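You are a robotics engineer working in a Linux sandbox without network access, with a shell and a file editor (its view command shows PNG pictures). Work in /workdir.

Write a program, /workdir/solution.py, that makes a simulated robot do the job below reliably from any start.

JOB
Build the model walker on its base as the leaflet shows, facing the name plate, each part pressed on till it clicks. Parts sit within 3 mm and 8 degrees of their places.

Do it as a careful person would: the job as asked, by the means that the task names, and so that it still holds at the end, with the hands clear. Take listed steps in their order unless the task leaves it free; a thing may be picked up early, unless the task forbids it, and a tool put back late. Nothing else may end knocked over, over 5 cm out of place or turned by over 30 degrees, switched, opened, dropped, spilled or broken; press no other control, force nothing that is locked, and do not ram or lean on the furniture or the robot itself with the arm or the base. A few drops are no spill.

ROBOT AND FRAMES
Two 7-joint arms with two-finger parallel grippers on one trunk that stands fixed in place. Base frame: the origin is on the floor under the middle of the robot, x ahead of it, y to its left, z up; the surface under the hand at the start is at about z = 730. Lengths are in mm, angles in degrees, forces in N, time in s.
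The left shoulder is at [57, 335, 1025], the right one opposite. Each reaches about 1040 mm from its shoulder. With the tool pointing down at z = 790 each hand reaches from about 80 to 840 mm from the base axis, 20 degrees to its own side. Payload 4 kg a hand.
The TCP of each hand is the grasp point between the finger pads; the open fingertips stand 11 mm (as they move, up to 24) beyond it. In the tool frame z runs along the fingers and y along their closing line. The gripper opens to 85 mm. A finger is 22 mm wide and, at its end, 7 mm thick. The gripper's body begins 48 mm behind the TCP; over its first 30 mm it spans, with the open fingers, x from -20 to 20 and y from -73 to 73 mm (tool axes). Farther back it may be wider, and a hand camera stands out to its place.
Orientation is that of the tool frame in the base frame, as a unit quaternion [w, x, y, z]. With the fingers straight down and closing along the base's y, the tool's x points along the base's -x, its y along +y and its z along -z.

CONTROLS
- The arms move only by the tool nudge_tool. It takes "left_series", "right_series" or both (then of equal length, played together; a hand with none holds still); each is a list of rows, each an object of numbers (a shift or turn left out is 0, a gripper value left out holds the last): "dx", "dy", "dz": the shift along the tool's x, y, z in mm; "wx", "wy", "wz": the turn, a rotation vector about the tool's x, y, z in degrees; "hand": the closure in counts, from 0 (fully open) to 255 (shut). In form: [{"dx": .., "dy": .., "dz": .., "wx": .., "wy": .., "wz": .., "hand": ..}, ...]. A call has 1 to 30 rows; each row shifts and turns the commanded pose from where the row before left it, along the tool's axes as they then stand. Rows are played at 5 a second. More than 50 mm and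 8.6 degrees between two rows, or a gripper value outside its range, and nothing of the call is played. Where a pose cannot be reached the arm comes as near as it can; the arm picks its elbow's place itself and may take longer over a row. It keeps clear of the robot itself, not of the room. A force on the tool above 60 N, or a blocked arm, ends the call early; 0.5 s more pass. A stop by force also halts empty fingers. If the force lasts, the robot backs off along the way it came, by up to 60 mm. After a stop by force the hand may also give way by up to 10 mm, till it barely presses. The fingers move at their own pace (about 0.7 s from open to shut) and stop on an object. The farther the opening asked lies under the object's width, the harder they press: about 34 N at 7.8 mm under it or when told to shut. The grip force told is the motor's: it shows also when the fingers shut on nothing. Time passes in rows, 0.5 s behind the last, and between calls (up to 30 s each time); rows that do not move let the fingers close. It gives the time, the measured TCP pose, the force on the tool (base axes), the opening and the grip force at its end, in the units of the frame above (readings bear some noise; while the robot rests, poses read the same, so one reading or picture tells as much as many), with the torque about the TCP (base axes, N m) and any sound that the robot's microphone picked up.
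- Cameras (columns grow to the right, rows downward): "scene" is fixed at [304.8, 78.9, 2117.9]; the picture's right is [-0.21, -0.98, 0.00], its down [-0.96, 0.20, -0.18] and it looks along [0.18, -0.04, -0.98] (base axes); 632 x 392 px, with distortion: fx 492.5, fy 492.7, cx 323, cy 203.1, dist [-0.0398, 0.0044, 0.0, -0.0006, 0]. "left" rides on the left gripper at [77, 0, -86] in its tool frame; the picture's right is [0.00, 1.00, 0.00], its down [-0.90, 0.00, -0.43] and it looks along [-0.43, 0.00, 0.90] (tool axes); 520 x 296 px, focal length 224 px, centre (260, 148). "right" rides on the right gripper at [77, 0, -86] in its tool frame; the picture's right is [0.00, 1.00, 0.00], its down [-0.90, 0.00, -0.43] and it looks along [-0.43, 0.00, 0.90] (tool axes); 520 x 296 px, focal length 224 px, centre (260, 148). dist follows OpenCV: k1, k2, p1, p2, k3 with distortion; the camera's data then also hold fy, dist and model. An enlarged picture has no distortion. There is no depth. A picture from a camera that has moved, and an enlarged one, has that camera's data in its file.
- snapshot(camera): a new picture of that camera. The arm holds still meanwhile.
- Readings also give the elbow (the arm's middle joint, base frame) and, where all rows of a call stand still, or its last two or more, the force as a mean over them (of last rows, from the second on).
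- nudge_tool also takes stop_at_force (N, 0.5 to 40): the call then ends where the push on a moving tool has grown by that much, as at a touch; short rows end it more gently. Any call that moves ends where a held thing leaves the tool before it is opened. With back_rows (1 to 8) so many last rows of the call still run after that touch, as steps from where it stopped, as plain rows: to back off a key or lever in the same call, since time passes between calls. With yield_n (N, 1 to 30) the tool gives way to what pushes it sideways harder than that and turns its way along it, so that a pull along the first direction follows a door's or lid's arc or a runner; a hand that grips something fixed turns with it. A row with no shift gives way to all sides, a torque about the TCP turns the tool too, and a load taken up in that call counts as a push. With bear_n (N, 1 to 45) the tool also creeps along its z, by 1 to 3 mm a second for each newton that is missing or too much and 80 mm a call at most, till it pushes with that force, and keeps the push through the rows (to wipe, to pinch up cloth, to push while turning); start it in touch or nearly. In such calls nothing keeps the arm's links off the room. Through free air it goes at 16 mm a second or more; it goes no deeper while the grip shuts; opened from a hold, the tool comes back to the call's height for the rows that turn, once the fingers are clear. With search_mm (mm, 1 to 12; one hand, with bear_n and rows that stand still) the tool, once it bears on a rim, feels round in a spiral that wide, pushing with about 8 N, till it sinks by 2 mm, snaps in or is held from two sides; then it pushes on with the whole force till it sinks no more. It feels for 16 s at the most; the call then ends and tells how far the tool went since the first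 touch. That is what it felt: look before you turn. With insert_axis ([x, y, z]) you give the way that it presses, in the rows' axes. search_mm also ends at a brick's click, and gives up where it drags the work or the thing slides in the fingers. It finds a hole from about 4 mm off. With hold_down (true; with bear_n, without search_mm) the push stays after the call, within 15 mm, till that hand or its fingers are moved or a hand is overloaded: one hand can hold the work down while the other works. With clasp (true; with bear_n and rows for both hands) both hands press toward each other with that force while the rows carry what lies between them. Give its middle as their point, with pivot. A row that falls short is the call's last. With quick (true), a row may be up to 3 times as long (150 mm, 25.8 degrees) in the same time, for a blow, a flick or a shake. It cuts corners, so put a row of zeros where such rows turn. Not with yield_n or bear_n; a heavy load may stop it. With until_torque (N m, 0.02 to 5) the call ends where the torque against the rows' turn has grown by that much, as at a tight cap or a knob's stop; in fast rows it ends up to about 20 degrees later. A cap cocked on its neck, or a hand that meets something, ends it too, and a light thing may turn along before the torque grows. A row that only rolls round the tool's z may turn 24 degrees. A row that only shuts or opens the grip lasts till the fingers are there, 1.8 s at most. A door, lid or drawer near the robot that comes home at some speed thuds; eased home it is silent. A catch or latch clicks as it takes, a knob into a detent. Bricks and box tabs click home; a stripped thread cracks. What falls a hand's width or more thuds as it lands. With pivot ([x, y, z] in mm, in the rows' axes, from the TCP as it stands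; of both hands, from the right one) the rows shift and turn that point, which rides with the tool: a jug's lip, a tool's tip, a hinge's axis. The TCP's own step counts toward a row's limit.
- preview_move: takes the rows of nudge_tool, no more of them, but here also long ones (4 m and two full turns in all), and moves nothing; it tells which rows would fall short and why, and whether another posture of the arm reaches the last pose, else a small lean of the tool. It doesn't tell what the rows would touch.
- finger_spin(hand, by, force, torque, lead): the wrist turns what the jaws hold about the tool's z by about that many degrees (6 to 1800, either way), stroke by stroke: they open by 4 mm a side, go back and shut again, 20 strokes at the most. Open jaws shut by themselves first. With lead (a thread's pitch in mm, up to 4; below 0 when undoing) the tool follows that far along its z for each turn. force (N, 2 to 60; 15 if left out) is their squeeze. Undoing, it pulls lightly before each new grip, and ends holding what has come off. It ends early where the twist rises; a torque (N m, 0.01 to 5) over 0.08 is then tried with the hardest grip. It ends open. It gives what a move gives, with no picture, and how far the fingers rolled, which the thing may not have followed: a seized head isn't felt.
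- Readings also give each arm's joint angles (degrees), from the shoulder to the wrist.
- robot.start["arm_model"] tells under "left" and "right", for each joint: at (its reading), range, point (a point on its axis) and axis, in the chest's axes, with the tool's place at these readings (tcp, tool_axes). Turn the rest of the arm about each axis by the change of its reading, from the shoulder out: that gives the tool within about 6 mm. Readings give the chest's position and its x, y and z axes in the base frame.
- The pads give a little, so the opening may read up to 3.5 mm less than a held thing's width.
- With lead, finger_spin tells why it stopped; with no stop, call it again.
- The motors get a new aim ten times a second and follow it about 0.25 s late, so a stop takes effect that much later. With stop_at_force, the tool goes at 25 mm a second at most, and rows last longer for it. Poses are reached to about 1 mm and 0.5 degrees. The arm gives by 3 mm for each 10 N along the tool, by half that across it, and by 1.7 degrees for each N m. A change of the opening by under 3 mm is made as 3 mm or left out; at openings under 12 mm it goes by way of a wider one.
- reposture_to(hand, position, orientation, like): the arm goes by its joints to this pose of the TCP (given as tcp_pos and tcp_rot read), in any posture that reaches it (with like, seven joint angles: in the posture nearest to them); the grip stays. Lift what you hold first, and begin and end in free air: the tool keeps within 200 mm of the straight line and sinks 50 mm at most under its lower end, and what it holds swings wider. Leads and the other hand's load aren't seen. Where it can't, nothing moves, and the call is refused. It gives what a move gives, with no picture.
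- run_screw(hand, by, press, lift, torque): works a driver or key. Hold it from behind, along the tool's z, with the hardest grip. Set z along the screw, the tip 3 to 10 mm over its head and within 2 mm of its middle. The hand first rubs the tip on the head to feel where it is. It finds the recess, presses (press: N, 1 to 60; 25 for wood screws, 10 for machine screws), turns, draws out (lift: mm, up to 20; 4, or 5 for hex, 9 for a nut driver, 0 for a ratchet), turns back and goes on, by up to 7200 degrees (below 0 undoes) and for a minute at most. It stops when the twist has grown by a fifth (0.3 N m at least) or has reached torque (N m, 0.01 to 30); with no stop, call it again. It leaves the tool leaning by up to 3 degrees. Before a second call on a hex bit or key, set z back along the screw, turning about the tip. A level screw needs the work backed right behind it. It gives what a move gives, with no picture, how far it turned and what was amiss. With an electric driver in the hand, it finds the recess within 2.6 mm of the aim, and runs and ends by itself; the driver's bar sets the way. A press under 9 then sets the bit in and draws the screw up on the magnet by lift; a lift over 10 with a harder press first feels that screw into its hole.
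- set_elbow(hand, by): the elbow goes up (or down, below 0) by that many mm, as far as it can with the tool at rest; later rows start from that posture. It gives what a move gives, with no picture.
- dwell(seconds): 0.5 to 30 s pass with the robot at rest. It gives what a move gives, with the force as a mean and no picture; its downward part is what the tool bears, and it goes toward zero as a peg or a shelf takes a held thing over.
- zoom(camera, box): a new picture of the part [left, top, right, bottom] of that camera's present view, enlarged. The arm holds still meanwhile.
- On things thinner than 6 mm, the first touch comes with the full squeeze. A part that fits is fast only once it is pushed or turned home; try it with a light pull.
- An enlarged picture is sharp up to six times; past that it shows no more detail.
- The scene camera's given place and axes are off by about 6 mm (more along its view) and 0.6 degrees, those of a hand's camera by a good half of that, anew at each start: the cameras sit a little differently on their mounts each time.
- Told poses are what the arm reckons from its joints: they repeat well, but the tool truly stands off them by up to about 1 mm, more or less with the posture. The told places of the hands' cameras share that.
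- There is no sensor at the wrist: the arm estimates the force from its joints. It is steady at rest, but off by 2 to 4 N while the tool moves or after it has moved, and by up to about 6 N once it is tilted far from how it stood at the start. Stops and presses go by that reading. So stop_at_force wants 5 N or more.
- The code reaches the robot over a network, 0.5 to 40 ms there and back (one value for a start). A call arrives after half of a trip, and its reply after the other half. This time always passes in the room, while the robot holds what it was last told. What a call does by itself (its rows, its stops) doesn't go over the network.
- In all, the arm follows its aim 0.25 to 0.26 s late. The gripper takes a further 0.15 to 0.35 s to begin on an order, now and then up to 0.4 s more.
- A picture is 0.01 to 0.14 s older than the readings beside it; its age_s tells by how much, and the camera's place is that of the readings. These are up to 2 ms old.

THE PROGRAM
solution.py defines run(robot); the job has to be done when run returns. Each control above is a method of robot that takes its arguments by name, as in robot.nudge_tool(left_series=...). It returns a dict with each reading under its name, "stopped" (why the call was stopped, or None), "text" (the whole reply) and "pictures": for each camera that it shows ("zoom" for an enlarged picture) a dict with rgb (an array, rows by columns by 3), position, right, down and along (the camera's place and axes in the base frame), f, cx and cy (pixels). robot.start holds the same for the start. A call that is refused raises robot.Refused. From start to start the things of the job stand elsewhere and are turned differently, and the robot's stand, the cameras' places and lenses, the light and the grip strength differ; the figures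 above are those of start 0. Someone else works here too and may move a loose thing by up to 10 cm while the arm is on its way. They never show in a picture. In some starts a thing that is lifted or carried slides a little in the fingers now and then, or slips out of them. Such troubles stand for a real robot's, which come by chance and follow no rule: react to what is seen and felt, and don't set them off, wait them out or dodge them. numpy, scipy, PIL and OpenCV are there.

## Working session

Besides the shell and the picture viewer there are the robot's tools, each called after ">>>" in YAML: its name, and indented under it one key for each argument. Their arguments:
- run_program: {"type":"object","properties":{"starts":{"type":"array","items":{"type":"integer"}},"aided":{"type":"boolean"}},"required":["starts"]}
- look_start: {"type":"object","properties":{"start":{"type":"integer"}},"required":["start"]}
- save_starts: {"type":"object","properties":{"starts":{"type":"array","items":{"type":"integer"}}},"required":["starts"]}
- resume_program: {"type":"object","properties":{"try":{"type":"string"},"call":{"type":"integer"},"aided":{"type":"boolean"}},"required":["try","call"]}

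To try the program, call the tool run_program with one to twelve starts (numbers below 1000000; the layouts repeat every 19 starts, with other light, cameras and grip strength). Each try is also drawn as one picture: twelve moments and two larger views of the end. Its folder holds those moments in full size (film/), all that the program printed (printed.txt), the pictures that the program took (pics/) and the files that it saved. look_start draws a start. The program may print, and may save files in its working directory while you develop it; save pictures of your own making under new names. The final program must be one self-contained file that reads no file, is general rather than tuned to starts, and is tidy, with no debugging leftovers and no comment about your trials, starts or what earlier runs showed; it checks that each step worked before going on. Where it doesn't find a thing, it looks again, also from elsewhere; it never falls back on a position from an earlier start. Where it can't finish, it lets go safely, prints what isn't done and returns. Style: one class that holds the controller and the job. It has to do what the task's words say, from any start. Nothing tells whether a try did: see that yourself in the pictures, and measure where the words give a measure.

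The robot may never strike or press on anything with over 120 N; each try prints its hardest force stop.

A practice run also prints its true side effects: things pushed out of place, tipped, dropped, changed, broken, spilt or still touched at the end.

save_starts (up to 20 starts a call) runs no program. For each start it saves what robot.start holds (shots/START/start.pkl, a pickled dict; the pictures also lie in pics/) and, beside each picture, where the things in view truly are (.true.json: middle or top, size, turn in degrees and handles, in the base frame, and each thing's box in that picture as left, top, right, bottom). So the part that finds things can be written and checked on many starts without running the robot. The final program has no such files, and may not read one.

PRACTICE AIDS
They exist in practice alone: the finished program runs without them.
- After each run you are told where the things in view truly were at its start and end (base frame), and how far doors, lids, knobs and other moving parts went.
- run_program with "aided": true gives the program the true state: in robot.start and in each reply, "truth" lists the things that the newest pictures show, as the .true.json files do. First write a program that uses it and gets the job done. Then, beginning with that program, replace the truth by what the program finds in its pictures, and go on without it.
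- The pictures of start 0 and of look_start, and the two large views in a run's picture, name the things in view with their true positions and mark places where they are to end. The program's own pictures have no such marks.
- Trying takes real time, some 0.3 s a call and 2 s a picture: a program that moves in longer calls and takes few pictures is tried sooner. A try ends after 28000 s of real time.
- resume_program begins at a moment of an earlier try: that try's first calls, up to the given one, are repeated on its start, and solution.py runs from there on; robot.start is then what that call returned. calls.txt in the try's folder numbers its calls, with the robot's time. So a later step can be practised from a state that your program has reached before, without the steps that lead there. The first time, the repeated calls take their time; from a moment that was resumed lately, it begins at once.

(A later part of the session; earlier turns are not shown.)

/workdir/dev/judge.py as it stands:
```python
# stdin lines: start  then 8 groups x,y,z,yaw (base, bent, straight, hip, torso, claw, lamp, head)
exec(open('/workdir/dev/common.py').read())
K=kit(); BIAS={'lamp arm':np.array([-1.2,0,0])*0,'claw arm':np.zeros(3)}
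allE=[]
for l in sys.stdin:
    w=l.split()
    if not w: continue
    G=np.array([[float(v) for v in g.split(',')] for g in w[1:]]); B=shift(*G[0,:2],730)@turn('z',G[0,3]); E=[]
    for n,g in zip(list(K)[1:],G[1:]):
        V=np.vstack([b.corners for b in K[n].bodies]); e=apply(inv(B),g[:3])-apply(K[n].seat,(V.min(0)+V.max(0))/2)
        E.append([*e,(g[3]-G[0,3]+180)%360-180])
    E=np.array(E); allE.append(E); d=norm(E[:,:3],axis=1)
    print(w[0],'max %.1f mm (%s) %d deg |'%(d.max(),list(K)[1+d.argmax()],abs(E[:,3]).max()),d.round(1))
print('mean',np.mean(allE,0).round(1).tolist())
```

>>> run_program:
  starts: [5000,5001,5002,5003,5004,5005,5006,5007,5008,5009,5010,5011]

```text
start 5000: the program ran to its end; ended at 608 s after 538 calls; force stops 0; side effects: none; picture: runs/049_start5000/film.png
truly, at the start (base frame, mm): model base middle [606.0, 84.0, 741.0], turned 73.0 degrees; bent model leg middle [653.0, -193.0, 740.0], turned 75.0 degrees; straight model leg middle [749.0, 110.0, 740.0], turned -125.0 degrees; model hip block middle [406.0, -38.0, 742.0], turned 148.0 degrees; model torso middle [518.0, -72.0, 755.0], turned -15.0 degrees; claw arm middle [623.0, -82.0, 745.0], turned 168.0 degrees; lamp arm middle [727.0, -25.0, 742.0], turned -95.0 degrees; model head middle [433.0, -191.0, 740.0], turned 35.0 degrees; blue plug middle [546.0, 265.0, 736.0], turned -90.0 degrees; blue plug middle [546.0, 307.0, 736.0], turned -90.0 degrees; yellow plug middle [546.0, 357.0, 736.0], turned -90.0 degrees; blue patch lead middle [454.0, 286.0, 733.0]; yellow plug middle [546.0, 399.0, 736.0], turned -90.0 degrees; yellow patch lead middle [454.0, 378.0, 733.0]; white plug middle [546.0, 449.0, 736.0], turned -90.0 degrees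; patch synth middle [680.0, 470.0, 780.0], turned -90.0 degrees
truly, at the end (base frame, mm): model base middle [606.0, 83.0, 741.0], turned 73.0 degrees; bent model leg middle [612.0, 59.0, 784.0], turned 73.0 degrees; straight model leg middle [602.0, 106.0, 784.0], turned 72.0 degrees; model hip block middle [607.0, 82.0, 827.0], turned 72.0 degrees; model torso middle [603.0, 83.0, 856.0], turned 72.0 degrees; claw arm middle [606.0, 38.0, 843.0], turned 72.0 degrees; lamp arm middle [630.0, 118.0, 843.0], turned 72.0 degrees; model head middle [607.0, 82.0, 883.0], turned 74.0 degrees; d piano key middle [459.0, -450.0, 738.0], turned -89.0 degrees; high c piano key middle [459.0, -502.0, 738.0], turned -87.0 degrees; white patch lead middle [454.0, 471.0, 733.0]; a piano key middle [459.0, -398.0, 738.0], turned -92.0 degrees; f piano key middle [459.0, -554.0, 738.0], turned -92.0 degrees; yellow patch lead middle [454.0, 378.0, 733.0]; white plug middle [546.0, 491.0, 736.0], turned -90.0 degrees; white plug middle [546.0, 449.0, 736.0], turned -90.0 degrees
 176.2 s  the bent leg is pressed home
 258.4 s  the straight leg is pressed home
 325.4 s  the hip is pressed home
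 363.8 s  the torso is pressed home
 446.0 s  the claw arm is pressed home
 529.9 s  the lamp arm is pressed home
 570.7 s  the head is pressed home
 607.8 s  the walker is built

start 5001: the program ran to its end; ended at 557 s after 540 calls; force stops 0; side effects: none; picture: runs/049_start5001/film.png
truly, at the start (base frame, mm): model base middle [446.0, -52.0, 741.0], turned 76.0 degrees; bent model leg middle [488.0, 139.0, 740.0], turned -23.0 degrees; straight model leg middle [695.0, 150.0, 740.0], turned -139.0 degrees; model hip block middle [588.0, -121.0, 742.0], turned 106.0 degrees; model torso middle [664.0, -35.0, 755.0], turned 103.0 degrees; claw arm middle [710.0, 58.0, 745.0], turned 167.0 degrees; lamp arm middle [510.0, 319.0, 742.0], turned -172.0 degrees; model head middle [609.0, 121.0, 740.0], turned 142.0 degrees; blue plug middle [546.0, 415.0, 736.0], turned -90.0 degrees; blue patch lead middle [454.0, 436.0, 733.0]; blue plug middle [546.0, 457.0, 736.0], turned -90.0 degrees; black piano key middle [478.0, -196.0, 744.0], turned -93.0 degrees; black piano key middle [638.0, -181.0, 744.0], turned -93.0 degrees; black piano key middle [628.0, -223.0, 744.0], turned -86.0 degrees; yellow plug middle [546.0, 507.0, 736.0], turned -90.0 degrees; a piano key middle [459.0, -248.0, 738.0], turned -92.0 degrees
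truly, at the end (base frame, mm): model base middle [445.0, -52.0, 741.0], turned 75.0 degrees; bent model leg middle [452.0, -76.0, 784.0], turned 76.0 degrees; straight model leg middle [441.0, -29.0, 784.0], turned 74.0 degrees; model hip block middle [446.0, -53.0, 827.0], turned 75.0 degrees; model torso middle [441.0, -51.0, 856.0], turned 76.0 degrees; claw arm middle [448.0, -96.0, 843.0], turned 76.0 degrees; lamp arm middle [465.0, -14.0, 843.0], turned 76.0 degrees; model head middle [444.0, -52.0, 883.0], turned 75.0 degrees; low c piano key middle [459.0, -456.0, 738.0], turned -87.0 degrees; blue patch lead middle [454.0, 436.0, 733.0]; f piano key middle [459.0, -404.0, 738.0], turned -92.0 degrees; yellow patch lead middle [454.0, 528.0, 733.0]; blue plug middle [546.0, 457.0, 736.0], turned -90.0 degrees; high c piano key middle [459.0, -352.0, 738.0], turned -87.0 degrees; yellow plug middle [546.0, 507.0, 736.0], turned -90.0 degrees; blue plug middle [546.0, 415.0, 736.0], turned -90.0 degrees
 151.1 s  the bent leg is pressed home
 218.4 s  the straight leg is pressed home
 322.5 s  the hip is pressed home
 361.6 s  the torso is pressed home
 427.3 s  the claw arm is pressed home
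 469.8 s  the lamp arm is pressed home
 518.6 s  the head is pressed home
 557.2 s  the walker is built

start 5002: the program ran to its end; ended at 572 s after 525 calls; force stops 0; side effects: none; picture: runs/049_start5002/film.png
truly, at the start (base frame, mm): model base middle [674.0, -19.0, 741.0], turned -175.0 degrees; bent model leg middle [640.0, -158.0, 740.0], turned -15.0 degrees; straight model leg middle [618.0, 145.0, 740.0], turned 99.0 degrees; model hip block middle [530.0, -46.0, 742.0], turned -132.0 degrees; model torso middle [500.0, -138.0, 755.0], turned 36.0 degrees; claw arm middle [529.0, 69.0, 745.0], turned -121.0 degrees; lamp arm middle [432.0, 36.0, 742.0], turned 149.0 degrees; model head middle [509.0, 178.0, 740.0], turned -21.0 degrees; black piano key middle [478.0, -346.0, 744.0], turned -93.0 degrees; blue plug middle [546.0, 265.0, 736.0], turned -90.0 degrees; blue patch lead middle [454.0, 286.0, 733.0]; blue plug middle [546.0, 307.0, 736.0], turned -90.0 degrees; black piano key middle [638.0, -331.0, 744.0], turned -93.0 degrees; yellow plug middle [546.0, 357.0, 736.0], turned -90.0 degrees; a piano key middle [459.0, -398.0, 738.0], turned -92.0 degrees; black piano key middle [628.0, -373.0, 744.0], turned -86.0 degrees
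truly, at the end (base frame, mm): model base middle [676.0, -21.0, 741.0], turned -176.0 degrees; bent model leg middle [696.0, -7.0, 784.0], turned -176.0 degrees; straight model leg middle [656.0, -32.0, 784.0], turned -177.0 degrees; model hip block middle [677.0, -19.0, 827.0], turned -178.0 degrees; model torso middle [677.0, -23.0, 856.0], turned -175.0 degrees; claw arm middle [717.0, -3.0, 843.0], turned -176.0 degrees; lamp arm middle [635.0, -12.0, 843.0], turned -178.0 degrees; model head middle [677.0, -19.0, 883.0], turned -176.0 degrees; d piano key middle [459.0, -450.0, 738.0], turned -89.0 degrees; high c piano key middle [459.0, -502.0, 738.0], turned -87.0 degrees; white patch lead middle [454.0, 471.0, 733.0]; a piano key middle [459.0, -398.0, 738.0], turned -92.0 degrees; f piano key middle [459.0, -554.0, 738.0], turned -92.0 degrees; yellow patch lead middle [454.0, 378.0, 733.0]; white plug middle [546.0, 491.0, 736.0], turned -90.0 degrees; black piano key middle [478.0, -346.0, 744.0], turned -93.0 degrees
 174.4 s  the bent leg is pressed home
 250.3 s  trouble: the straight leg cannot be made out between the fingers
 300.5 s  the straight leg is pressed home
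 342.2 s  the hip is pressed home
 384.6 s  the torso is pressed home
 457.4 s  the claw arm is pressed home
 498.5 s  the lamp arm is pressed home
 538.7 s  the head is pressed home
 571.9 s  the walker is built

start 5003: the program ran to its end; ended at 667 s after 533 calls; force stops 0; side effects: none; picture: runs/049_start5003/film.png
truly, at the start (base frame, mm): model base middle [610.0, 111.0, 741.0], turned -99.0 degrees; bent model leg middle [457.0, 46.0, 740.0], turned -28.0 degrees; straight model leg middle [728.0, 117.0, 740.0], turned -103.0 degrees; model hip block middle [488.0, 159.0, 742.0], turned 124.0 degrees; model torso middle [640.0, -111.0, 755.0], turned -179.0 degrees; claw arm middle [487.0, 248.0, 745.0], turned -109.0 degrees; lamp arm middle [615.0, 279.0, 742.0], turned -130.0 degrees; model head middle [739.0, 295.0, 740.0], turned -67.0 degrees; blue plug middle [546.0, 365.0, 736.0], turned -90.0 degrees; blue plug middle [546.0, 407.0, 736.0], turned -90.0 degrees; blue patch lead middle [454.0, 386.0, 733.0]; yellow plug middle [546.0, 457.0, 736.0], turned -90.0 degrees; black piano key middle [477.0, -246.0, 744.0], turned -93.0 degrees; black piano key middle [637.0, -231.0, 744.0], turned -93.0 degrees; yellow plug middle [546.0, 499.0, 736.0], turned -90.0 degrees; yellow patch lead middle [454.0, 478.0, 733.0]
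truly, at the end (base frame, mm): model base middle [610.0, 111.0, 741.0], turned -99.0 degrees; bent model leg middle [600.0, 134.0, 784.0], turned -100.0 degrees; straight model leg middle [617.0, 89.0, 784.0], turned -99.0 degrees; model hip block middle [608.0, 111.0, 827.0], turned -99.0 degrees; model torso middle [612.0, 110.0, 856.0], turned -99.0 degrees; claw arm middle [602.0, 154.0, 843.0], turned -99.0 degrees; lamp arm middle [591.0, 72.0, 843.0], turned -99.0 degrees; model head middle [608.0, 111.0, 883.0], turned -99.0 degrees; f piano key middle [459.0, -454.0, 738.0], turned -92.0 degrees; low c piano key middle [459.0, -506.0, 738.0], turned -87.0 degrees; high c piano key middle [459.0, -402.0, 738.0], turned -87.0 degrees; blue patch lead middle [454.0, 386.0, 733.0]; d piano key middle [459.0, -350.0, 738.0], turned -89.0 degrees; blue plug middle [546.0, 407.0, 736.0], turned -90.0 degrees; blue plug middle [546.0, 365.0, 736.0], turned -90.0 degrees; a piano key middle [459.0, -298.0, 738.0], turned -92.0 degrees
 120.5 s  looking for the torso
 125.6 s  looking for the claw arm
 249.2 s  the bent leg is pressed home
 294.4 s  the straight leg is pressed home
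 316.0 s  looking for the hip
 396.9 s  the hip is pressed home
 437.7 s  the torso is pressed home
 517.4 s  the claw arm is pressed home
 588.7 s  the lamp arm is pressed home
 636.3 s  the head is pressed home
 666.6 s  the walker is built

start 5004: the program ran to its end; ended at 600 s after 543 calls; force stops 0; side effects: none; picture: runs/049_start5004/film.png
truly, at the start (base frame, mm): model base middle [578.0, 2.0, 741.0], turned -77.0 degrees; bent model leg middle [567.0, -161.0, 740.0], turned 6.0 degrees; straight model leg middle [715.0, 136.0, 740.0], turned -65.0 degrees; model hip block middle [623.0, 221.0, 742.0], turned -156.0 degrees; model torso middle [702.0, -141.0, 755.0], turned -60.0 degrees; claw arm middle [432.0, -1.0, 745.0], turned 61.0 degrees; lamp arm middle [432.0, 153.0, 742.0], turned 63.0 degrees; model head middle [431.0, -84.0, 740.0], turned 75.0 degrees; blue plug middle [546.0, 265.0, 736.0], turned -90.0 degrees; blue plug middle [546.0, 307.0, 736.0], turned -90.0 degrees; blue patch lead middle [454.0, 286.0, 733.0]; yellow plug middle [546.0, 357.0, 736.0], turned -90.0 degrees; yellow plug middle [546.0, 399.0, 736.0], turned -90.0 degrees; yellow patch lead middle [454.0, 378.0, 733.0]; white plug middle [546.0, 449.0, 736.0], turned -90.0 degrees; black piano key middle [478.0, -346.0, 744.0], turned -93.0 degrees
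truly, at the end (base frame, mm): model base middle [580.0, 3.0, 741.0], turned -78.0 degrees; bent model leg middle [563.0, 20.0, 784.0], turned -78.0 degrees; straight model leg middle [594.0, -16.0, 784.0], turned -78.0 degrees; model hip block middle [578.0, 2.0, 827.0], turned -79.0 degrees; model torso middle [582.0, 3.0, 856.0], turned -78.0 degrees; claw arm middle [557.0, 39.0, 843.0], turned -76.0 degrees; lamp arm middle [577.0, -41.0, 843.0], turned -80.0 degrees; model head middle [579.0, 2.0, 882.0], turned -78.0 degrees; d piano key middle [459.0, -450.0, 738.0], turned -89.0 degrees; high c piano key middle [459.0, -502.0, 738.0], turned -87.0 degrees; white patch lead middle [454.0, 471.0, 733.0]; a piano key middle [459.0, -398.0, 738.0], turned -92.0 degrees; f piano key middle [459.0, -554.0, 738.0], turned -92.0 degrees; yellow patch lead middle [454.0, 378.0, 733.0]; white plug middle [546.0, 491.0, 736.0], turned -90.0 degrees; white plug middle [546.0, 449.0, 736.0], turned -90.0 degrees
 183.3 s  the bent leg is pressed home
 262.8 s  the straight leg is pressed home
 308.2 s  the hip is pressed home
 379.3 s  the torso is pressed home
 470.6 s  the claw arm is pressed home
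 514.8 s  the lamp arm is pressed home
 557.4 s  the head is pressed home
 599.6 s  the walker is built

start 5005: the program ran to its end; ended at 789 s after 649 calls; force stops 0; side effects: none; picture: runs/049_start5005/film.png
truly, at the start (base frame, mm): model base middle [591.0, 95.0, 741.0], turned -57.0 degrees; bent model leg middle [534.0, -60.0, 740.0], turned 160.0 degrees; straight model leg middle [748.0, 213.0, 740.0], turned 61.0 degrees; model hip block middle [418.0, -158.0, 742.0], turned -103.0 degrees; model torso middle [731.0, -172.0, 755.0], turned -57.0 degrees; claw arm middle [627.0, -238.0, 745.0], turned -125.0 degrees; lamp arm middle [753.0, 59.0, 742.0], turned -35.0 degrees; model head middle [449.0, 21.0, 740.0], turned 157.0 degrees; black piano key middle [478.0, -346.0, 744.0], turned -93.0 degrees; black piano key middle [638.0, -331.0, 744.0], turned -93.0 degrees; blue plug middle [546.0, 265.0, 736.0], turned -90.0 degrees; blue patch lead middle [454.0, 286.0, 733.0]; blue plug middle [546.0, 307.0, 736.0], turned -90.0 degrees; a piano key middle [459.0, -398.0, 738.0], turned -92.0 degrees; black piano key middle [628.0, -373.0, 744.0], turned -86.0 degrees; yellow plug middle [546.0, 357.0, 736.0], turned -90.0 degrees
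truly, at the end (base frame, mm): model base middle [591.0, 98.0, 741.0], turned -59.0 degrees; bent model leg middle [569.0, 109.0, 784.0], turned -59.0 degrees; straight model leg middle [610.0, 85.0, 784.0], turned -60.0 degrees; model hip block middle [589.0, 97.0, 827.0], turned -61.0 degrees; model torso middle [593.0, 99.0, 856.0], turned -59.0 degrees; claw arm middle [557.0, 127.0, 843.0], turned -59.0 degrees; lamp arm middle [601.0, 56.0, 843.0], turned -59.0 degrees; model head middle [589.0, 98.0, 883.0], turned -58.0 degrees; d piano key middle [459.0, -450.0, 738.0], turned -89.0 degrees; high c piano key middle [459.0, -502.0, 738.0], turned -87.0 degrees; white patch lead middle [454.0, 471.0, 733.0]; a piano key middle [459.0, -398.0, 738.0], turned -92.0 degrees; f piano key middle [459.0, -554.0, 738.0], turned -92.0 degrees; yellow patch lead middle [454.0, 378.0, 733.0]; white plug middle [546.0, 491.0, 736.0], turned -90.0 degrees; black piano key middle [478.0, -346.0, 744.0], turned -93.0 degrees
 145.2 s  the bent leg is pressed home
 177.6 s  truing up the bent leg
 286.7 s  trouble: the straight leg slipped out of the fingers
 287.8 s  looking for the straight leg
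 356.4 s  the straight leg is pressed home
 388.1 s  truing up the bent leg
 462.6 s  the hip is pressed home
 506.6 s  the torso is pressed home
 615.0 s  the claw arm is pressed home
 706.4 s  the lamp arm is pressed home
 753.7 s  the head is pressed home
 789.2 s  the walker is built

start 5006: the program ran to its end; ended at 589 s after 514 calls; force stops 0; side effects: none; picture: runs/049_start5006/film.png
truly, at the start (base frame, mm): model base middle [649.0, 1.0, 741.0], turned 89.0 degrees; bent model leg middle [478.0, -89.0, 740.0], turned 151.0 degrees; straight model leg middle [543.0, 177.0, 740.0], turned 171.0 degrees; model hip block middle [381.0, 189.0, 742.0], turned -94.0 degrees; model torso middle [693.0, -259.0, 755.0], turned 53.0 degrees; claw arm middle [432.0, -216.0, 745.0], turned 168.0 degrees; lamp arm middle [482.0, -4.0, 742.0], turned 170.0 degrees; model head middle [762.0, 163.0, 740.0], turned -136.0 degrees; blue plug middle [546.0, 265.0, 736.0], turned -90.0 degrees; blue plug middle [546.0, 307.0, 736.0], turned -90.0 degrees; yellow plug middle [546.0, 357.0, 736.0], turned -90.0 degrees; blue patch lead middle [454.0, 286.0, 733.0]; yellow plug middle [546.0, 399.0, 736.0], turned -90.0 degrees; black piano key middle [477.0, -346.0, 744.0], turned -93.0 degrees; yellow patch lead middle [454.0, 378.0, 733.0]; white plug middle [546.0, 449.0, 736.0], turned -90.0 degrees
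truly, at the end (base frame, mm): model base middle [649.0, 1.0, 741.0], turned 89.0 degrees; bent model leg middle [661.0, -20.0, 784.0], turned 89.0 degrees; straight model leg middle [639.0, 23.0, 784.0], turned 88.0 degrees; model hip block middle [650.0, 2.0, 827.0], turned 89.0 degrees; model torso middle [646.0, 2.0, 856.0], turned 89.0 degrees; claw arm middle [661.0, -40.0, 843.0], turned 88.0 degrees; lamp arm middle [661.0, 43.0, 843.0], turned 89.0 degrees; model head middle [649.0, 2.0, 883.0], turned 89.0 degrees; d piano key middle [459.0, -450.0, 738.0], turned -89.0 degrees; high c piano key middle [459.0, -502.0, 738.0], turned -87.0 degrees; white patch lead middle [455.0, 471.0, 733.0]; a piano key middle [459.0, -398.0, 738.0], turned -92.0 degrees; f piano key middle [459.0, -554.0, 738.0], turned -92.0 degrees; yellow patch lead middle [454.0, 378.0, 733.0]; black piano key middle [477.0, -346.0, 744.0], turned -93.0 degrees; white plug middle [546.0, 491.0, 736.0], turned -90.0 degrees
 162.7 s  the bent leg is pressed home
 234.5 s  the straight leg is pressed home
 285.3 s  the hip is pressed home
 326.9 s  the torso is pressed home
 411.6 s  the claw arm is pressed home
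 487.2 s  the lamp arm is pressed home
 555.6 s  the head is pressed home
 588.8 s  the walker is built

start 5007: the program ran to its end; ended at 534 s after 489 calls; force stops 0; side effects: none; picture: runs/049_start5007/film.png
truly, at the start (base frame, mm): model base middle [673.0, 186.0, 741.0], turned -123.0 degrees; bent model leg middle [547.0, -165.0, 740.0], turned -99.0 degrees; straight model leg middle [736.0, 37.0, 740.0], turned -121.0 degrees; model hip block middle [730.0, -76.0, 742.0], turned -179.0 degrees; model torso middle [671.0, -149.0, 755.0], turned -90.0 degrees; claw arm middle [542.0, -32.0, 745.0], turned 116.0 degrees; lamp arm middle [495.0, 109.0, 742.0], turned 85.0 degrees; model head middle [437.0, 209.0, 740.0], turned 132.0 degrees; blue patch lead middle [504.0, 336.0, 733.0]; blue plug middle [596.0, 315.0, 736.0], turned -90.0 degrees; blue plug middle [596.0, 357.0, 736.0], turned -90.0 degrees; yellow patch lead middle [504.0, 428.0, 733.0]; yellow plug middle [596.0, 407.0, 736.0], turned -90.0 degrees; black piano key middle [528.0, -296.0, 744.0], turned -93.0 degrees; yellow plug middle [596.0, 449.0, 736.0], turned -90.0 degrees; a piano key middle [509.0, -348.0, 738.0], turned -92.0 degrees
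truly, at the end (base frame, mm): model base middle [673.0, 185.0, 741.0], turned -124.0 degrees; bent model leg middle [674.0, 210.0, 784.0], turned -124.0 degrees; straight model leg middle [670.0, 162.0, 784.0], turned -123.0 degrees; model hip block middle [672.0, 186.0, 826.0], turned -124.0 degrees; model torso middle [675.0, 184.0, 856.0], turned -124.0 degrees; claw arm middle [685.0, 228.0, 843.0], turned -124.0 degrees; lamp arm middle [640.0, 158.0, 843.0], turned -125.0 degrees; model head middle [672.0, 186.0, 882.0], turned -124.0 degrees; f piano key middle [509.0, -504.0, 738.0], turned -92.0 degrees; high c piano key middle [509.0, -452.0, 738.0], turned -87.0 degrees; d piano key middle [509.0, -400.0, 738.0], turned -89.0 degrees; yellow patch lead middle [504.0, 428.0, 733.0]; white patch lead middle [504.0, 521.0, 733.0]; low c piano key middle [509.0, -556.0, 738.0], turned -87.0 degrees; a piano key middle [509.0, -348.0, 738.0], turned -92.0 degrees; blue patch lead middle [504.0, 336.0, 733.0]
 152.9 s  the bent leg is pressed home
 223.2 s  the straight leg is pressed home
 285.2 s  the hip is pressed home
 329.6 s  the torso is pressed home
 420.6 s  the claw arm is pressed home
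 462.0 s  the lamp arm is pressed home
 504.0 s  the head is pressed home
 534.3 s  the walker is built

start 5008: the program ran to its end; ended at 633 s after 582 calls; force stops 0; side effects: none; picture: runs/049_start5008/film.png
truly, at the start (base frame, mm): model base middle [716.0, 32.0, 741.0], turned -79.0 degrees; bent model leg middle [719.0, -121.0, 740.0], turned -170.0 degrees; straight model leg middle [458.0, 127.0, 740.0], turned 55.0 degrees; model hip block middle [536.0, 5.0, 742.0], turned -145.0 degrees; model torso middle [536.0, -111.0, 755.0], turned 82.0 degrees; claw arm middle [652.0, -308.0, 745.0], turned -120.0 degrees; lamp arm middle [554.0, 125.0, 742.0], turned -165.0 degrees; model head middle [672.0, -230.0, 740.0], turned -5.0 degrees; blue patch lead middle [504.0, 236.0, 733.0]; blue plug middle [596.0, 215.0, 736.0], turned -90.0 degrees; blue plug middle [596.0, 257.0, 736.0], turned -90.0 degrees; black piano key middle [528.0, -396.0, 744.0], turned -93.0 degrees; yellow patch lead middle [504.0, 328.0, 733.0]; yellow plug middle [596.0, 307.0, 736.0], turned -90.0 degrees; yellow plug middle [596.0, 349.0, 736.0], turned -90.0 degrees; a piano key middle [509.0, -448.0, 738.0], turned -92.0 degrees
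truly, at the end (base frame, mm): model base middle [717.0, 31.0, 741.0], turned -79.0 degrees; bent model leg middle [700.0, 49.0, 784.0], turned -79.0 degrees; straight model leg middle [731.0, 12.0, 784.0], turned -79.0 degrees; model hip block middle [715.0, 30.0, 827.0], turned -79.0 degrees; model torso middle [719.0, 31.0, 856.0], turned -80.0 degrees; claw arm middle [695.0, 68.0, 843.0], turned -79.0 degrees; lamp arm middle [713.0, -13.0, 843.0], turned -78.0 degrees; model head middle [716.0, 30.0, 883.0], turned -78.0 degrees; a piano key middle [509.0, -448.0, 738.0], turned -92.0 degrees; d piano key middle [509.0, -500.0, 738.0], turned -89.0 degrees; white patch lead middle [504.0, 421.0, 733.0]; black piano key middle [528.0, -396.0, 744.0], turned -93.0 degrees; high c piano key middle [509.0, -552.0, 738.0], turned -87.0 degrees; f piano key middle [509.0, -604.0, 738.0], turned -92.0 degrees; yellow patch lead middle [504.0, 328.0, 733.0]; white plug middle [596.0, 441.0, 736.0], turned -90.0 degrees
 155.6 s  the bent leg is pressed home
 250.4 s  the straight leg is pressed home
 312.0 s  the hip is pressed home
 369.1 s  the torso is pressed home
 475.8 s  the claw arm is pressed home
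 545.4 s  the lamp arm is pressed home
 598.1 s  the head is pressed home
 633.5 s  the walker is built

start 5009: the program ran to its end; ended at 547 s after 497 calls; force stops 0; side effects: none; picture: runs/049_start5009/film.png
truly, at the start (base frame, mm): model base middle [732.0, 78.0, 741.0], turned 88.0 degrees; bent model leg middle [552.0, -180.0, 740.0], turned -176.0 degrees; straight model leg middle [577.0, 178.0, 740.0], turned -165.0 degrees; model hip block middle [534.0, -35.0, 742.0], turned 122.0 degrees; model torso middle [688.0, -96.0, 755.0], turned -43.0 degrees; claw arm middle [436.0, 167.0, 745.0], turned 1.0 degrees; lamp arm middle [610.0, 266.0, 742.0], turned 159.0 degrees; model head middle [519.0, 272.0, 740.0], turned 147.0 degrees; blue patch lead middle [504.0, 386.0, 733.0]; blue plug middle [596.0, 365.0, 736.0], turned -90.0 degrees; black piano key middle [528.0, -246.0, 744.0], turned -93.0 degrees; blue plug middle [596.0, 407.0, 736.0], turned -90.0 degrees; a piano key middle [509.0, -298.0, 738.0], turned -92.0 degrees; yellow patch lead middle [504.0, 478.0, 733.0]; yellow plug middle [596.0, 457.0, 736.0], turned -90.0 degrees; yellow plug middle [596.0, 499.0, 736.0], turned -90.0 degrees
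truly, at the end (base frame, mm): model base middle [733.0, 77.0, 741.0], turned 89.0 degrees; bent model leg middle [745.0, 56.0, 784.0], turned 88.0 degrees; straight model leg middle [723.0, 99.0, 783.0], turned 88.0 degrees; model hip block middle [734.0, 78.0, 827.0], turned 88.0 degrees; model torso middle [729.0, 78.0, 856.0], turned 88.0 degrees; claw arm middle [745.0, 35.0, 843.0], turned 88.0 degrees; lamp arm middle [745.0, 119.0, 843.0], turned 89.0 degrees; model head middle [733.0, 78.0, 883.0], turned 88.0 degrees; f piano key middle [509.0, -454.0, 738.0], turned -92.0 degrees; low c piano key middle [509.0, -506.0, 738.0], turned -87.0 degrees; yellow patch lead middle [504.0, 478.0, 733.0]; high c piano key middle [509.0, -402.0, 738.0], turned -87.0 degrees; blue patch lead middle [504.0, 386.0, 733.0]; white patch lead middle [504.0, 571.0, 733.0]; d piano key middle [509.0, -350.0, 738.0], turned -89.0 degrees; yellow plug middle [596.0, 457.0, 736.0], turned -90.0 degrees
 144.7 s  the bent leg is pressed home
 205.7 s  the straight leg is pressed home
 272.4 s  the hip is pressed home
 321.4 s  the torso is pressed home
 395.9 s  the claw arm is pressed home
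 451.1 s  the lamp arm is pressed home
 509.0 s  the head is pressed home
 547.0 s  the walker is built

start 5010: the program ran to its end; ended at 579 s after 506 calls; force stops 0; side effects: none; picture: runs/049_start5010/film.png
truly, at the start (base frame, mm): model base middle [576.0, 201.0, 741.0], turned 100.0 degrees; bent model leg middle [570.0, -91.0, 740.0], turned 139.0 degrees; straight model leg middle [766.0, 161.0, 740.0], turned 52.0 degrees; model hip block middle [833.0, 45.0, 742.0], turned 125.0 degrees; model torso middle [772.0, -182.0, 755.0], turned 152.0 degrees; claw arm middle [418.0, 176.0, 745.0], turned -158.0 degrees; lamp arm middle [610.0, 29.0, 742.0], turned -14.0 degrees; model head middle [531.0, 27.0, 740.0], turned -42.0 degrees; blue patch lead middle [504.0, 336.0, 733.0]; blue plug middle [596.0, 315.0, 736.0], turned -90.0 degrees; blue plug middle [596.0, 357.0, 736.0], turned -90.0 degrees; yellow plug middle [596.0, 407.0, 736.0], turned -90.0 degrees; yellow patch lead middle [504.0, 428.0, 733.0]; yellow plug middle [596.0, 449.0, 736.0], turned -90.0 degrees; white plug middle [596.0, 499.0, 736.0], turned -90.0 degrees; black piano key middle [527.0, -296.0, 744.0], turned -93.0 degrees
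truly, at the end (base frame, mm): model base middle [577.0, 201.0, 741.0], turned 100.0 degrees; bent model leg middle [593.0, 183.0, 784.0], turned 100.0 degrees; straight model leg middle [563.0, 220.0, 784.0], turned 99.0 degrees; model hip block middle [578.0, 201.0, 827.0], turned 100.0 degrees; model torso middle [574.0, 200.0, 855.0], turned 99.0 degrees; claw arm middle [597.0, 162.0, 843.0], turned 99.0 degrees; lamp arm middle [581.0, 244.0, 843.0], turned 100.0 degrees; model head middle [577.0, 201.0, 883.0], turned 100.0 degrees; f piano key middle [509.0, -504.0, 738.0], turned -92.0 degrees; high c piano key middle [509.0, -452.0, 738.0], turned -87.0 degrees; d piano key middle [509.0, -400.0, 738.0], turned -89.0 degrees; yellow patch lead middle [504.0, 428.0, 733.0]; white patch lead middle [505.0, 521.0, 733.0]; low c piano key middle [509.0, -556.0, 738.0], turned -87.0 degrees; a piano key middle [509.0, -348.0, 738.0], turned -92.0 degrees; blue patch lead middle [504.0, 336.0, 733.0]
 154.3 s  the bent leg is pressed home
 263.4 s  the straight leg is pressed home
 330.8 s  the hip is pressed home
 382.9 s  the torso is pressed home
 465.9 s  the claw arm is pressed home
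 510.4 s  the lamp arm is pressed home
 550.5 s  the head is pressed home
 579.2 s  the walker is built

start 5011: the program ran to its end; ended at 677 s after 589 calls; force stops 0; side effects: none; picture: runs/049_start5011/film.png
truly, at the start (base frame, mm): model base middle [727.0, -17.0, 741.0], turned 45.0 degrees; bent model leg middle [545.0, 272.0, 740.0], turned -105.0 degrees; straight model leg middle [738.0, 191.0, 740.0], turned -103.0 degrees; model hip block middle [452.0, 16.0, 742.0], turned -92.0 degrees; model torso middle [626.0, 127.0, 755.0], turned -153.0 degrees; claw arm middle [553.0, -18.0, 745.0], turned 21.0 degrees; lamp arm middle [463.0, 264.0, 742.0], turned -70.0 degrees; model head middle [637.0, 229.0, 740.0], turned -121.0 degrees; blue patch lead middle [504.0, 386.0, 733.0]; blue plug middle [596.0, 365.0, 736.0], turned -90.0 degrees; black piano key middle [527.0, -246.0, 744.0], turned -93.0 degrees; blue plug middle [596.0, 407.0, 736.0], turned -90.0 degrees; a piano key middle [509.0, -298.0, 738.0], turned -92.0 degrees; yellow patch lead middle [504.0, 478.0, 733.0]; yellow plug middle [596.0, 457.0, 736.0], turned -90.0 degrees; d piano key middle [509.0, -350.0, 738.0], turned -89.0 degrees
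truly, at the end (base frame, mm): model base middle [728.0, -19.0, 741.0], turned 46.0 degrees; bent model leg middle [722.0, -43.0, 784.0], turned 46.0 degrees; straight model leg middle [735.0, 3.0, 784.0], turned 47.0 degrees; model hip block middle [729.0, -20.0, 827.0], turned 46.0 degrees; model torso middle [726.0, -17.0, 855.0], turned 47.0 degrees; claw arm middle [709.0, -59.0, 843.0], turned 47.0 degrees; lamp arm middle [765.0, 4.0, 843.0], turned 47.0 degrees; model head middle [728.0, -20.0, 883.0], turned 46.0 degrees; f piano key middle [509.0, -454.0, 738.0], turned -92.0 degrees; low c piano key middle [509.0, -506.0, 738.0], turned -87.0 degrees; yellow patch lead middle [504.0, 478.0, 733.0]; high c piano key middle [509.0, -402.0, 738.0], turned -87.0 degrees; blue patch lead middle [504.0, 386.0, 733.0]; white patch lead middle [505.0, 571.0, 733.0]; d piano key middle [509.0, -350.0, 738.0], turned -89.0 degrees; yellow plug middle [596.0, 457.0, 736.0], turned -90.0 degrees
 181.1 s  the bent leg is pressed home
 264.5 s  the straight leg is pressed home
 335.2 s  the hip is pressed home
 387.6 s  the torso is pressed home
 492.8 s  the claw arm is pressed home
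 576.4 s  the lamp arm is pressed home
 640.0 s  the head is pressed home
 676.7 s  the walker is built
```

```bash
cd /workdir/dev; OMP_NUM_THREADS=1 python3 judge.py <<'EOF'
5000 606,83,741,73 612,59,784,73 602,106,784,72 607,82,827,72 603,83,856,72 606,38,843,72 630,118,843,72 607,82,883,74
5001 445,-52,741,75 452,-76,784,76 441,-29,784,74 446,-53,827,75 441,-51,856,76 448,-96,843,76 465,-14,843,76 444,-52,883,75
5002 676,-21,741,-176 696,-7,784,-176 656,-32,784,-177 677,-19,827,-178 677,-23,856,-175 717,-3,843,-176 635,-12,843,-178 677,-19,883,-176
5003 610,111,741,-99 600,134,784,-100 617,89,784,-99 608,111,827,-99 612,110,856,-99 602,154,843,-99 591,72,843,-99 608,111,883,-99
5004 580,3,741,-78 563,20,784,-78 594,-16,784,-78 578,2,827,-79 582,3,856,-78 557,39,843,-76 577,-41,843,-80 579,2,882,-78
5005 591,98,741,-59 569,109,784,-59 610,85,784,-60 589,97,827,-61 593,99,856,-59 557,127,843,-59 601,56,843,-59 589,98,883,-58
5006 649,1,741,89 661,-20,784,89 639,23,784,88 650,2,827,89 646,2,856,89 661,-40,843,88 661,43,843,89 649,2,883,89
5007 673,185,741,-124 674,210,784,-124 670,162,784,-123 672,186,826,-124 675,184,856,-124 685,228,843,-124 640,158,843,-125 672,186,882,-124
5008 717,31,741,-79 700,49,784,-79 731,12,784,-79 715,30,827,-79 719,31,856,-80 695,68,843,-79 713,-13,843,-78 716,30,883,-78
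5009 733,77,741,89 745,56,784,88 723,99,783,88 734,78,827,88 729,78,856,88 745,35,843,88 745,119,843,89 733,78,883,88
5010 577,201,741,100 593,183,784,100 563,220,784,99 578,201,827,100 574,200,855,99 597,162,843,99 581,244,843,100 577,201,883,100
5011 728,-19,741,46 722,-43,784,46 735,3,784,47 729,-20,827,46 726,-17,855,47 709,-59,843,47 765,4,843,47 728,-20,883,46
EOF
cp ../solution.py ../dev/solution_049.py; ls ../runs/049_start5002 ../runs/049_start5002/film
```

```text
5000 max 1.8 mm (claw arm) 1 deg | [0.5 0.6 1.  1.2 1.8 1.7 0.9]
5001 max 2.6 mm (lamp arm) 1 deg | [0.6 0.6 1.  1.9 0.5 2.6 2. ]
5002 max 1.8 mm (lamp arm) 2 deg | [0.6 0.8 1.3 1.  0.5 1.8 1.6]
5003 max 1.1 mm (head) 1 deg | [0.7 0.6 0.6 0.9 0.8 0.8 1.1]
5004 max 2.1 mm (claw arm) 2 deg | [0.9 0.8 0.8 0.7 2.1 0.4 0.9]
5005 max 1.4 mm (head) 2 deg | [0.5 0.7 0.7 0.5 0.6 1.3 1.4]
5006 max 2.3 mm (claw arm) 1 deg | [0.7 0.9 1.4 1.3 2.3 0.9 1.5]
5007 max 1.2 mm (lamp arm) 1 deg | [0.5 0.5 0.7 0.6 0.7 1.2 0.7]
5008 max 1.5 mm (claw arm) 1 deg | [0.5 0.5 0.9 0.7 1.5 0.5 1. ]
5009 max 2.1 mm (torso) 1 deg | [0.7 1.  1.4 2.1 1.9 0.9 1.5]
5010 max 1.7 mm (claw arm) 1 deg | [0.7 0.5 1.  1.1 1.7 0.8 1.1]
5011 max 1.5 mm (lamp arm) 1 deg | [0.8 0.5 0.6 0.8 0.6 1.5 0.9]
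mean [[0.1, 0.1, 0.4, -0.1], [0.1, -0.1, 0.3, -0.4], [0.0, 0.2, 0.4, -0.6], [0.1, 0.5, 0.3, -0.1], [0.4, 0.7, 0.2, 0.0], [-0.4, 0.3, 0.2, -0.2], [-0.0, 0.1, 0.3, 0.2]]
../runs/049_start5002:
calls.txt
film
film.png
pics
printed.txt
solution.py

../runs/049_start5002/film:
00_0s.png
01_38s.png
02_68s.png
03_97s.png
04_122s.png
05_152s.png
06_203s.png
07_256s.png
08_315s.png
09_389s.png
10_478s.png
11_572s.png
```

View /workdir/runs/049_start5002/film.png

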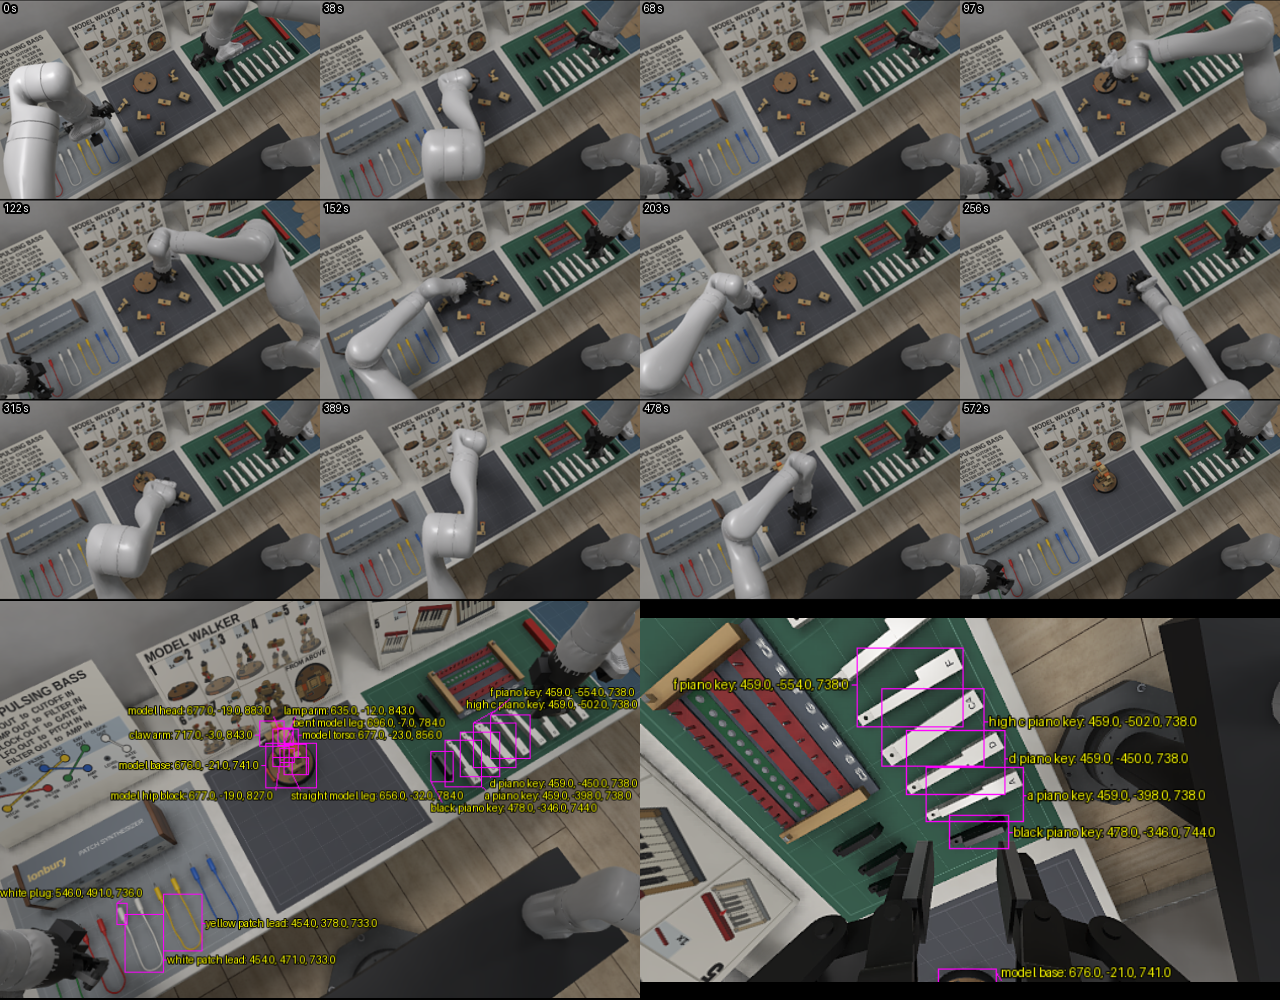

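```bash
cd /workdir/dev; cat > ends.py <<'EOF'
import sys,glob,cv2,numpy as np
T=[]
for d in sorted(glob.glob('/workdir/runs/%s_start*'%sys.argv[1])):
    f=sorted(glob.glob(d+'/pics/*zoom*.png'))[-1]
    im=cv2.resize(cv2.imread(f),(400,228)); im=(255*(im/255.)**.75).astype('u1'); cv2.putText(im,d[-4:],(5,18),0,.6,(0,255,255),1); T.append(im)
while len(T)%3: T.append(T[0]*0)
cv2.imwrite('ends.png',np.vstack([np.hstack(T[i:i+3]) for i in range(0,len(T),3)]))
EOF
python3 ends.py 049
```

```text
(no output)
```

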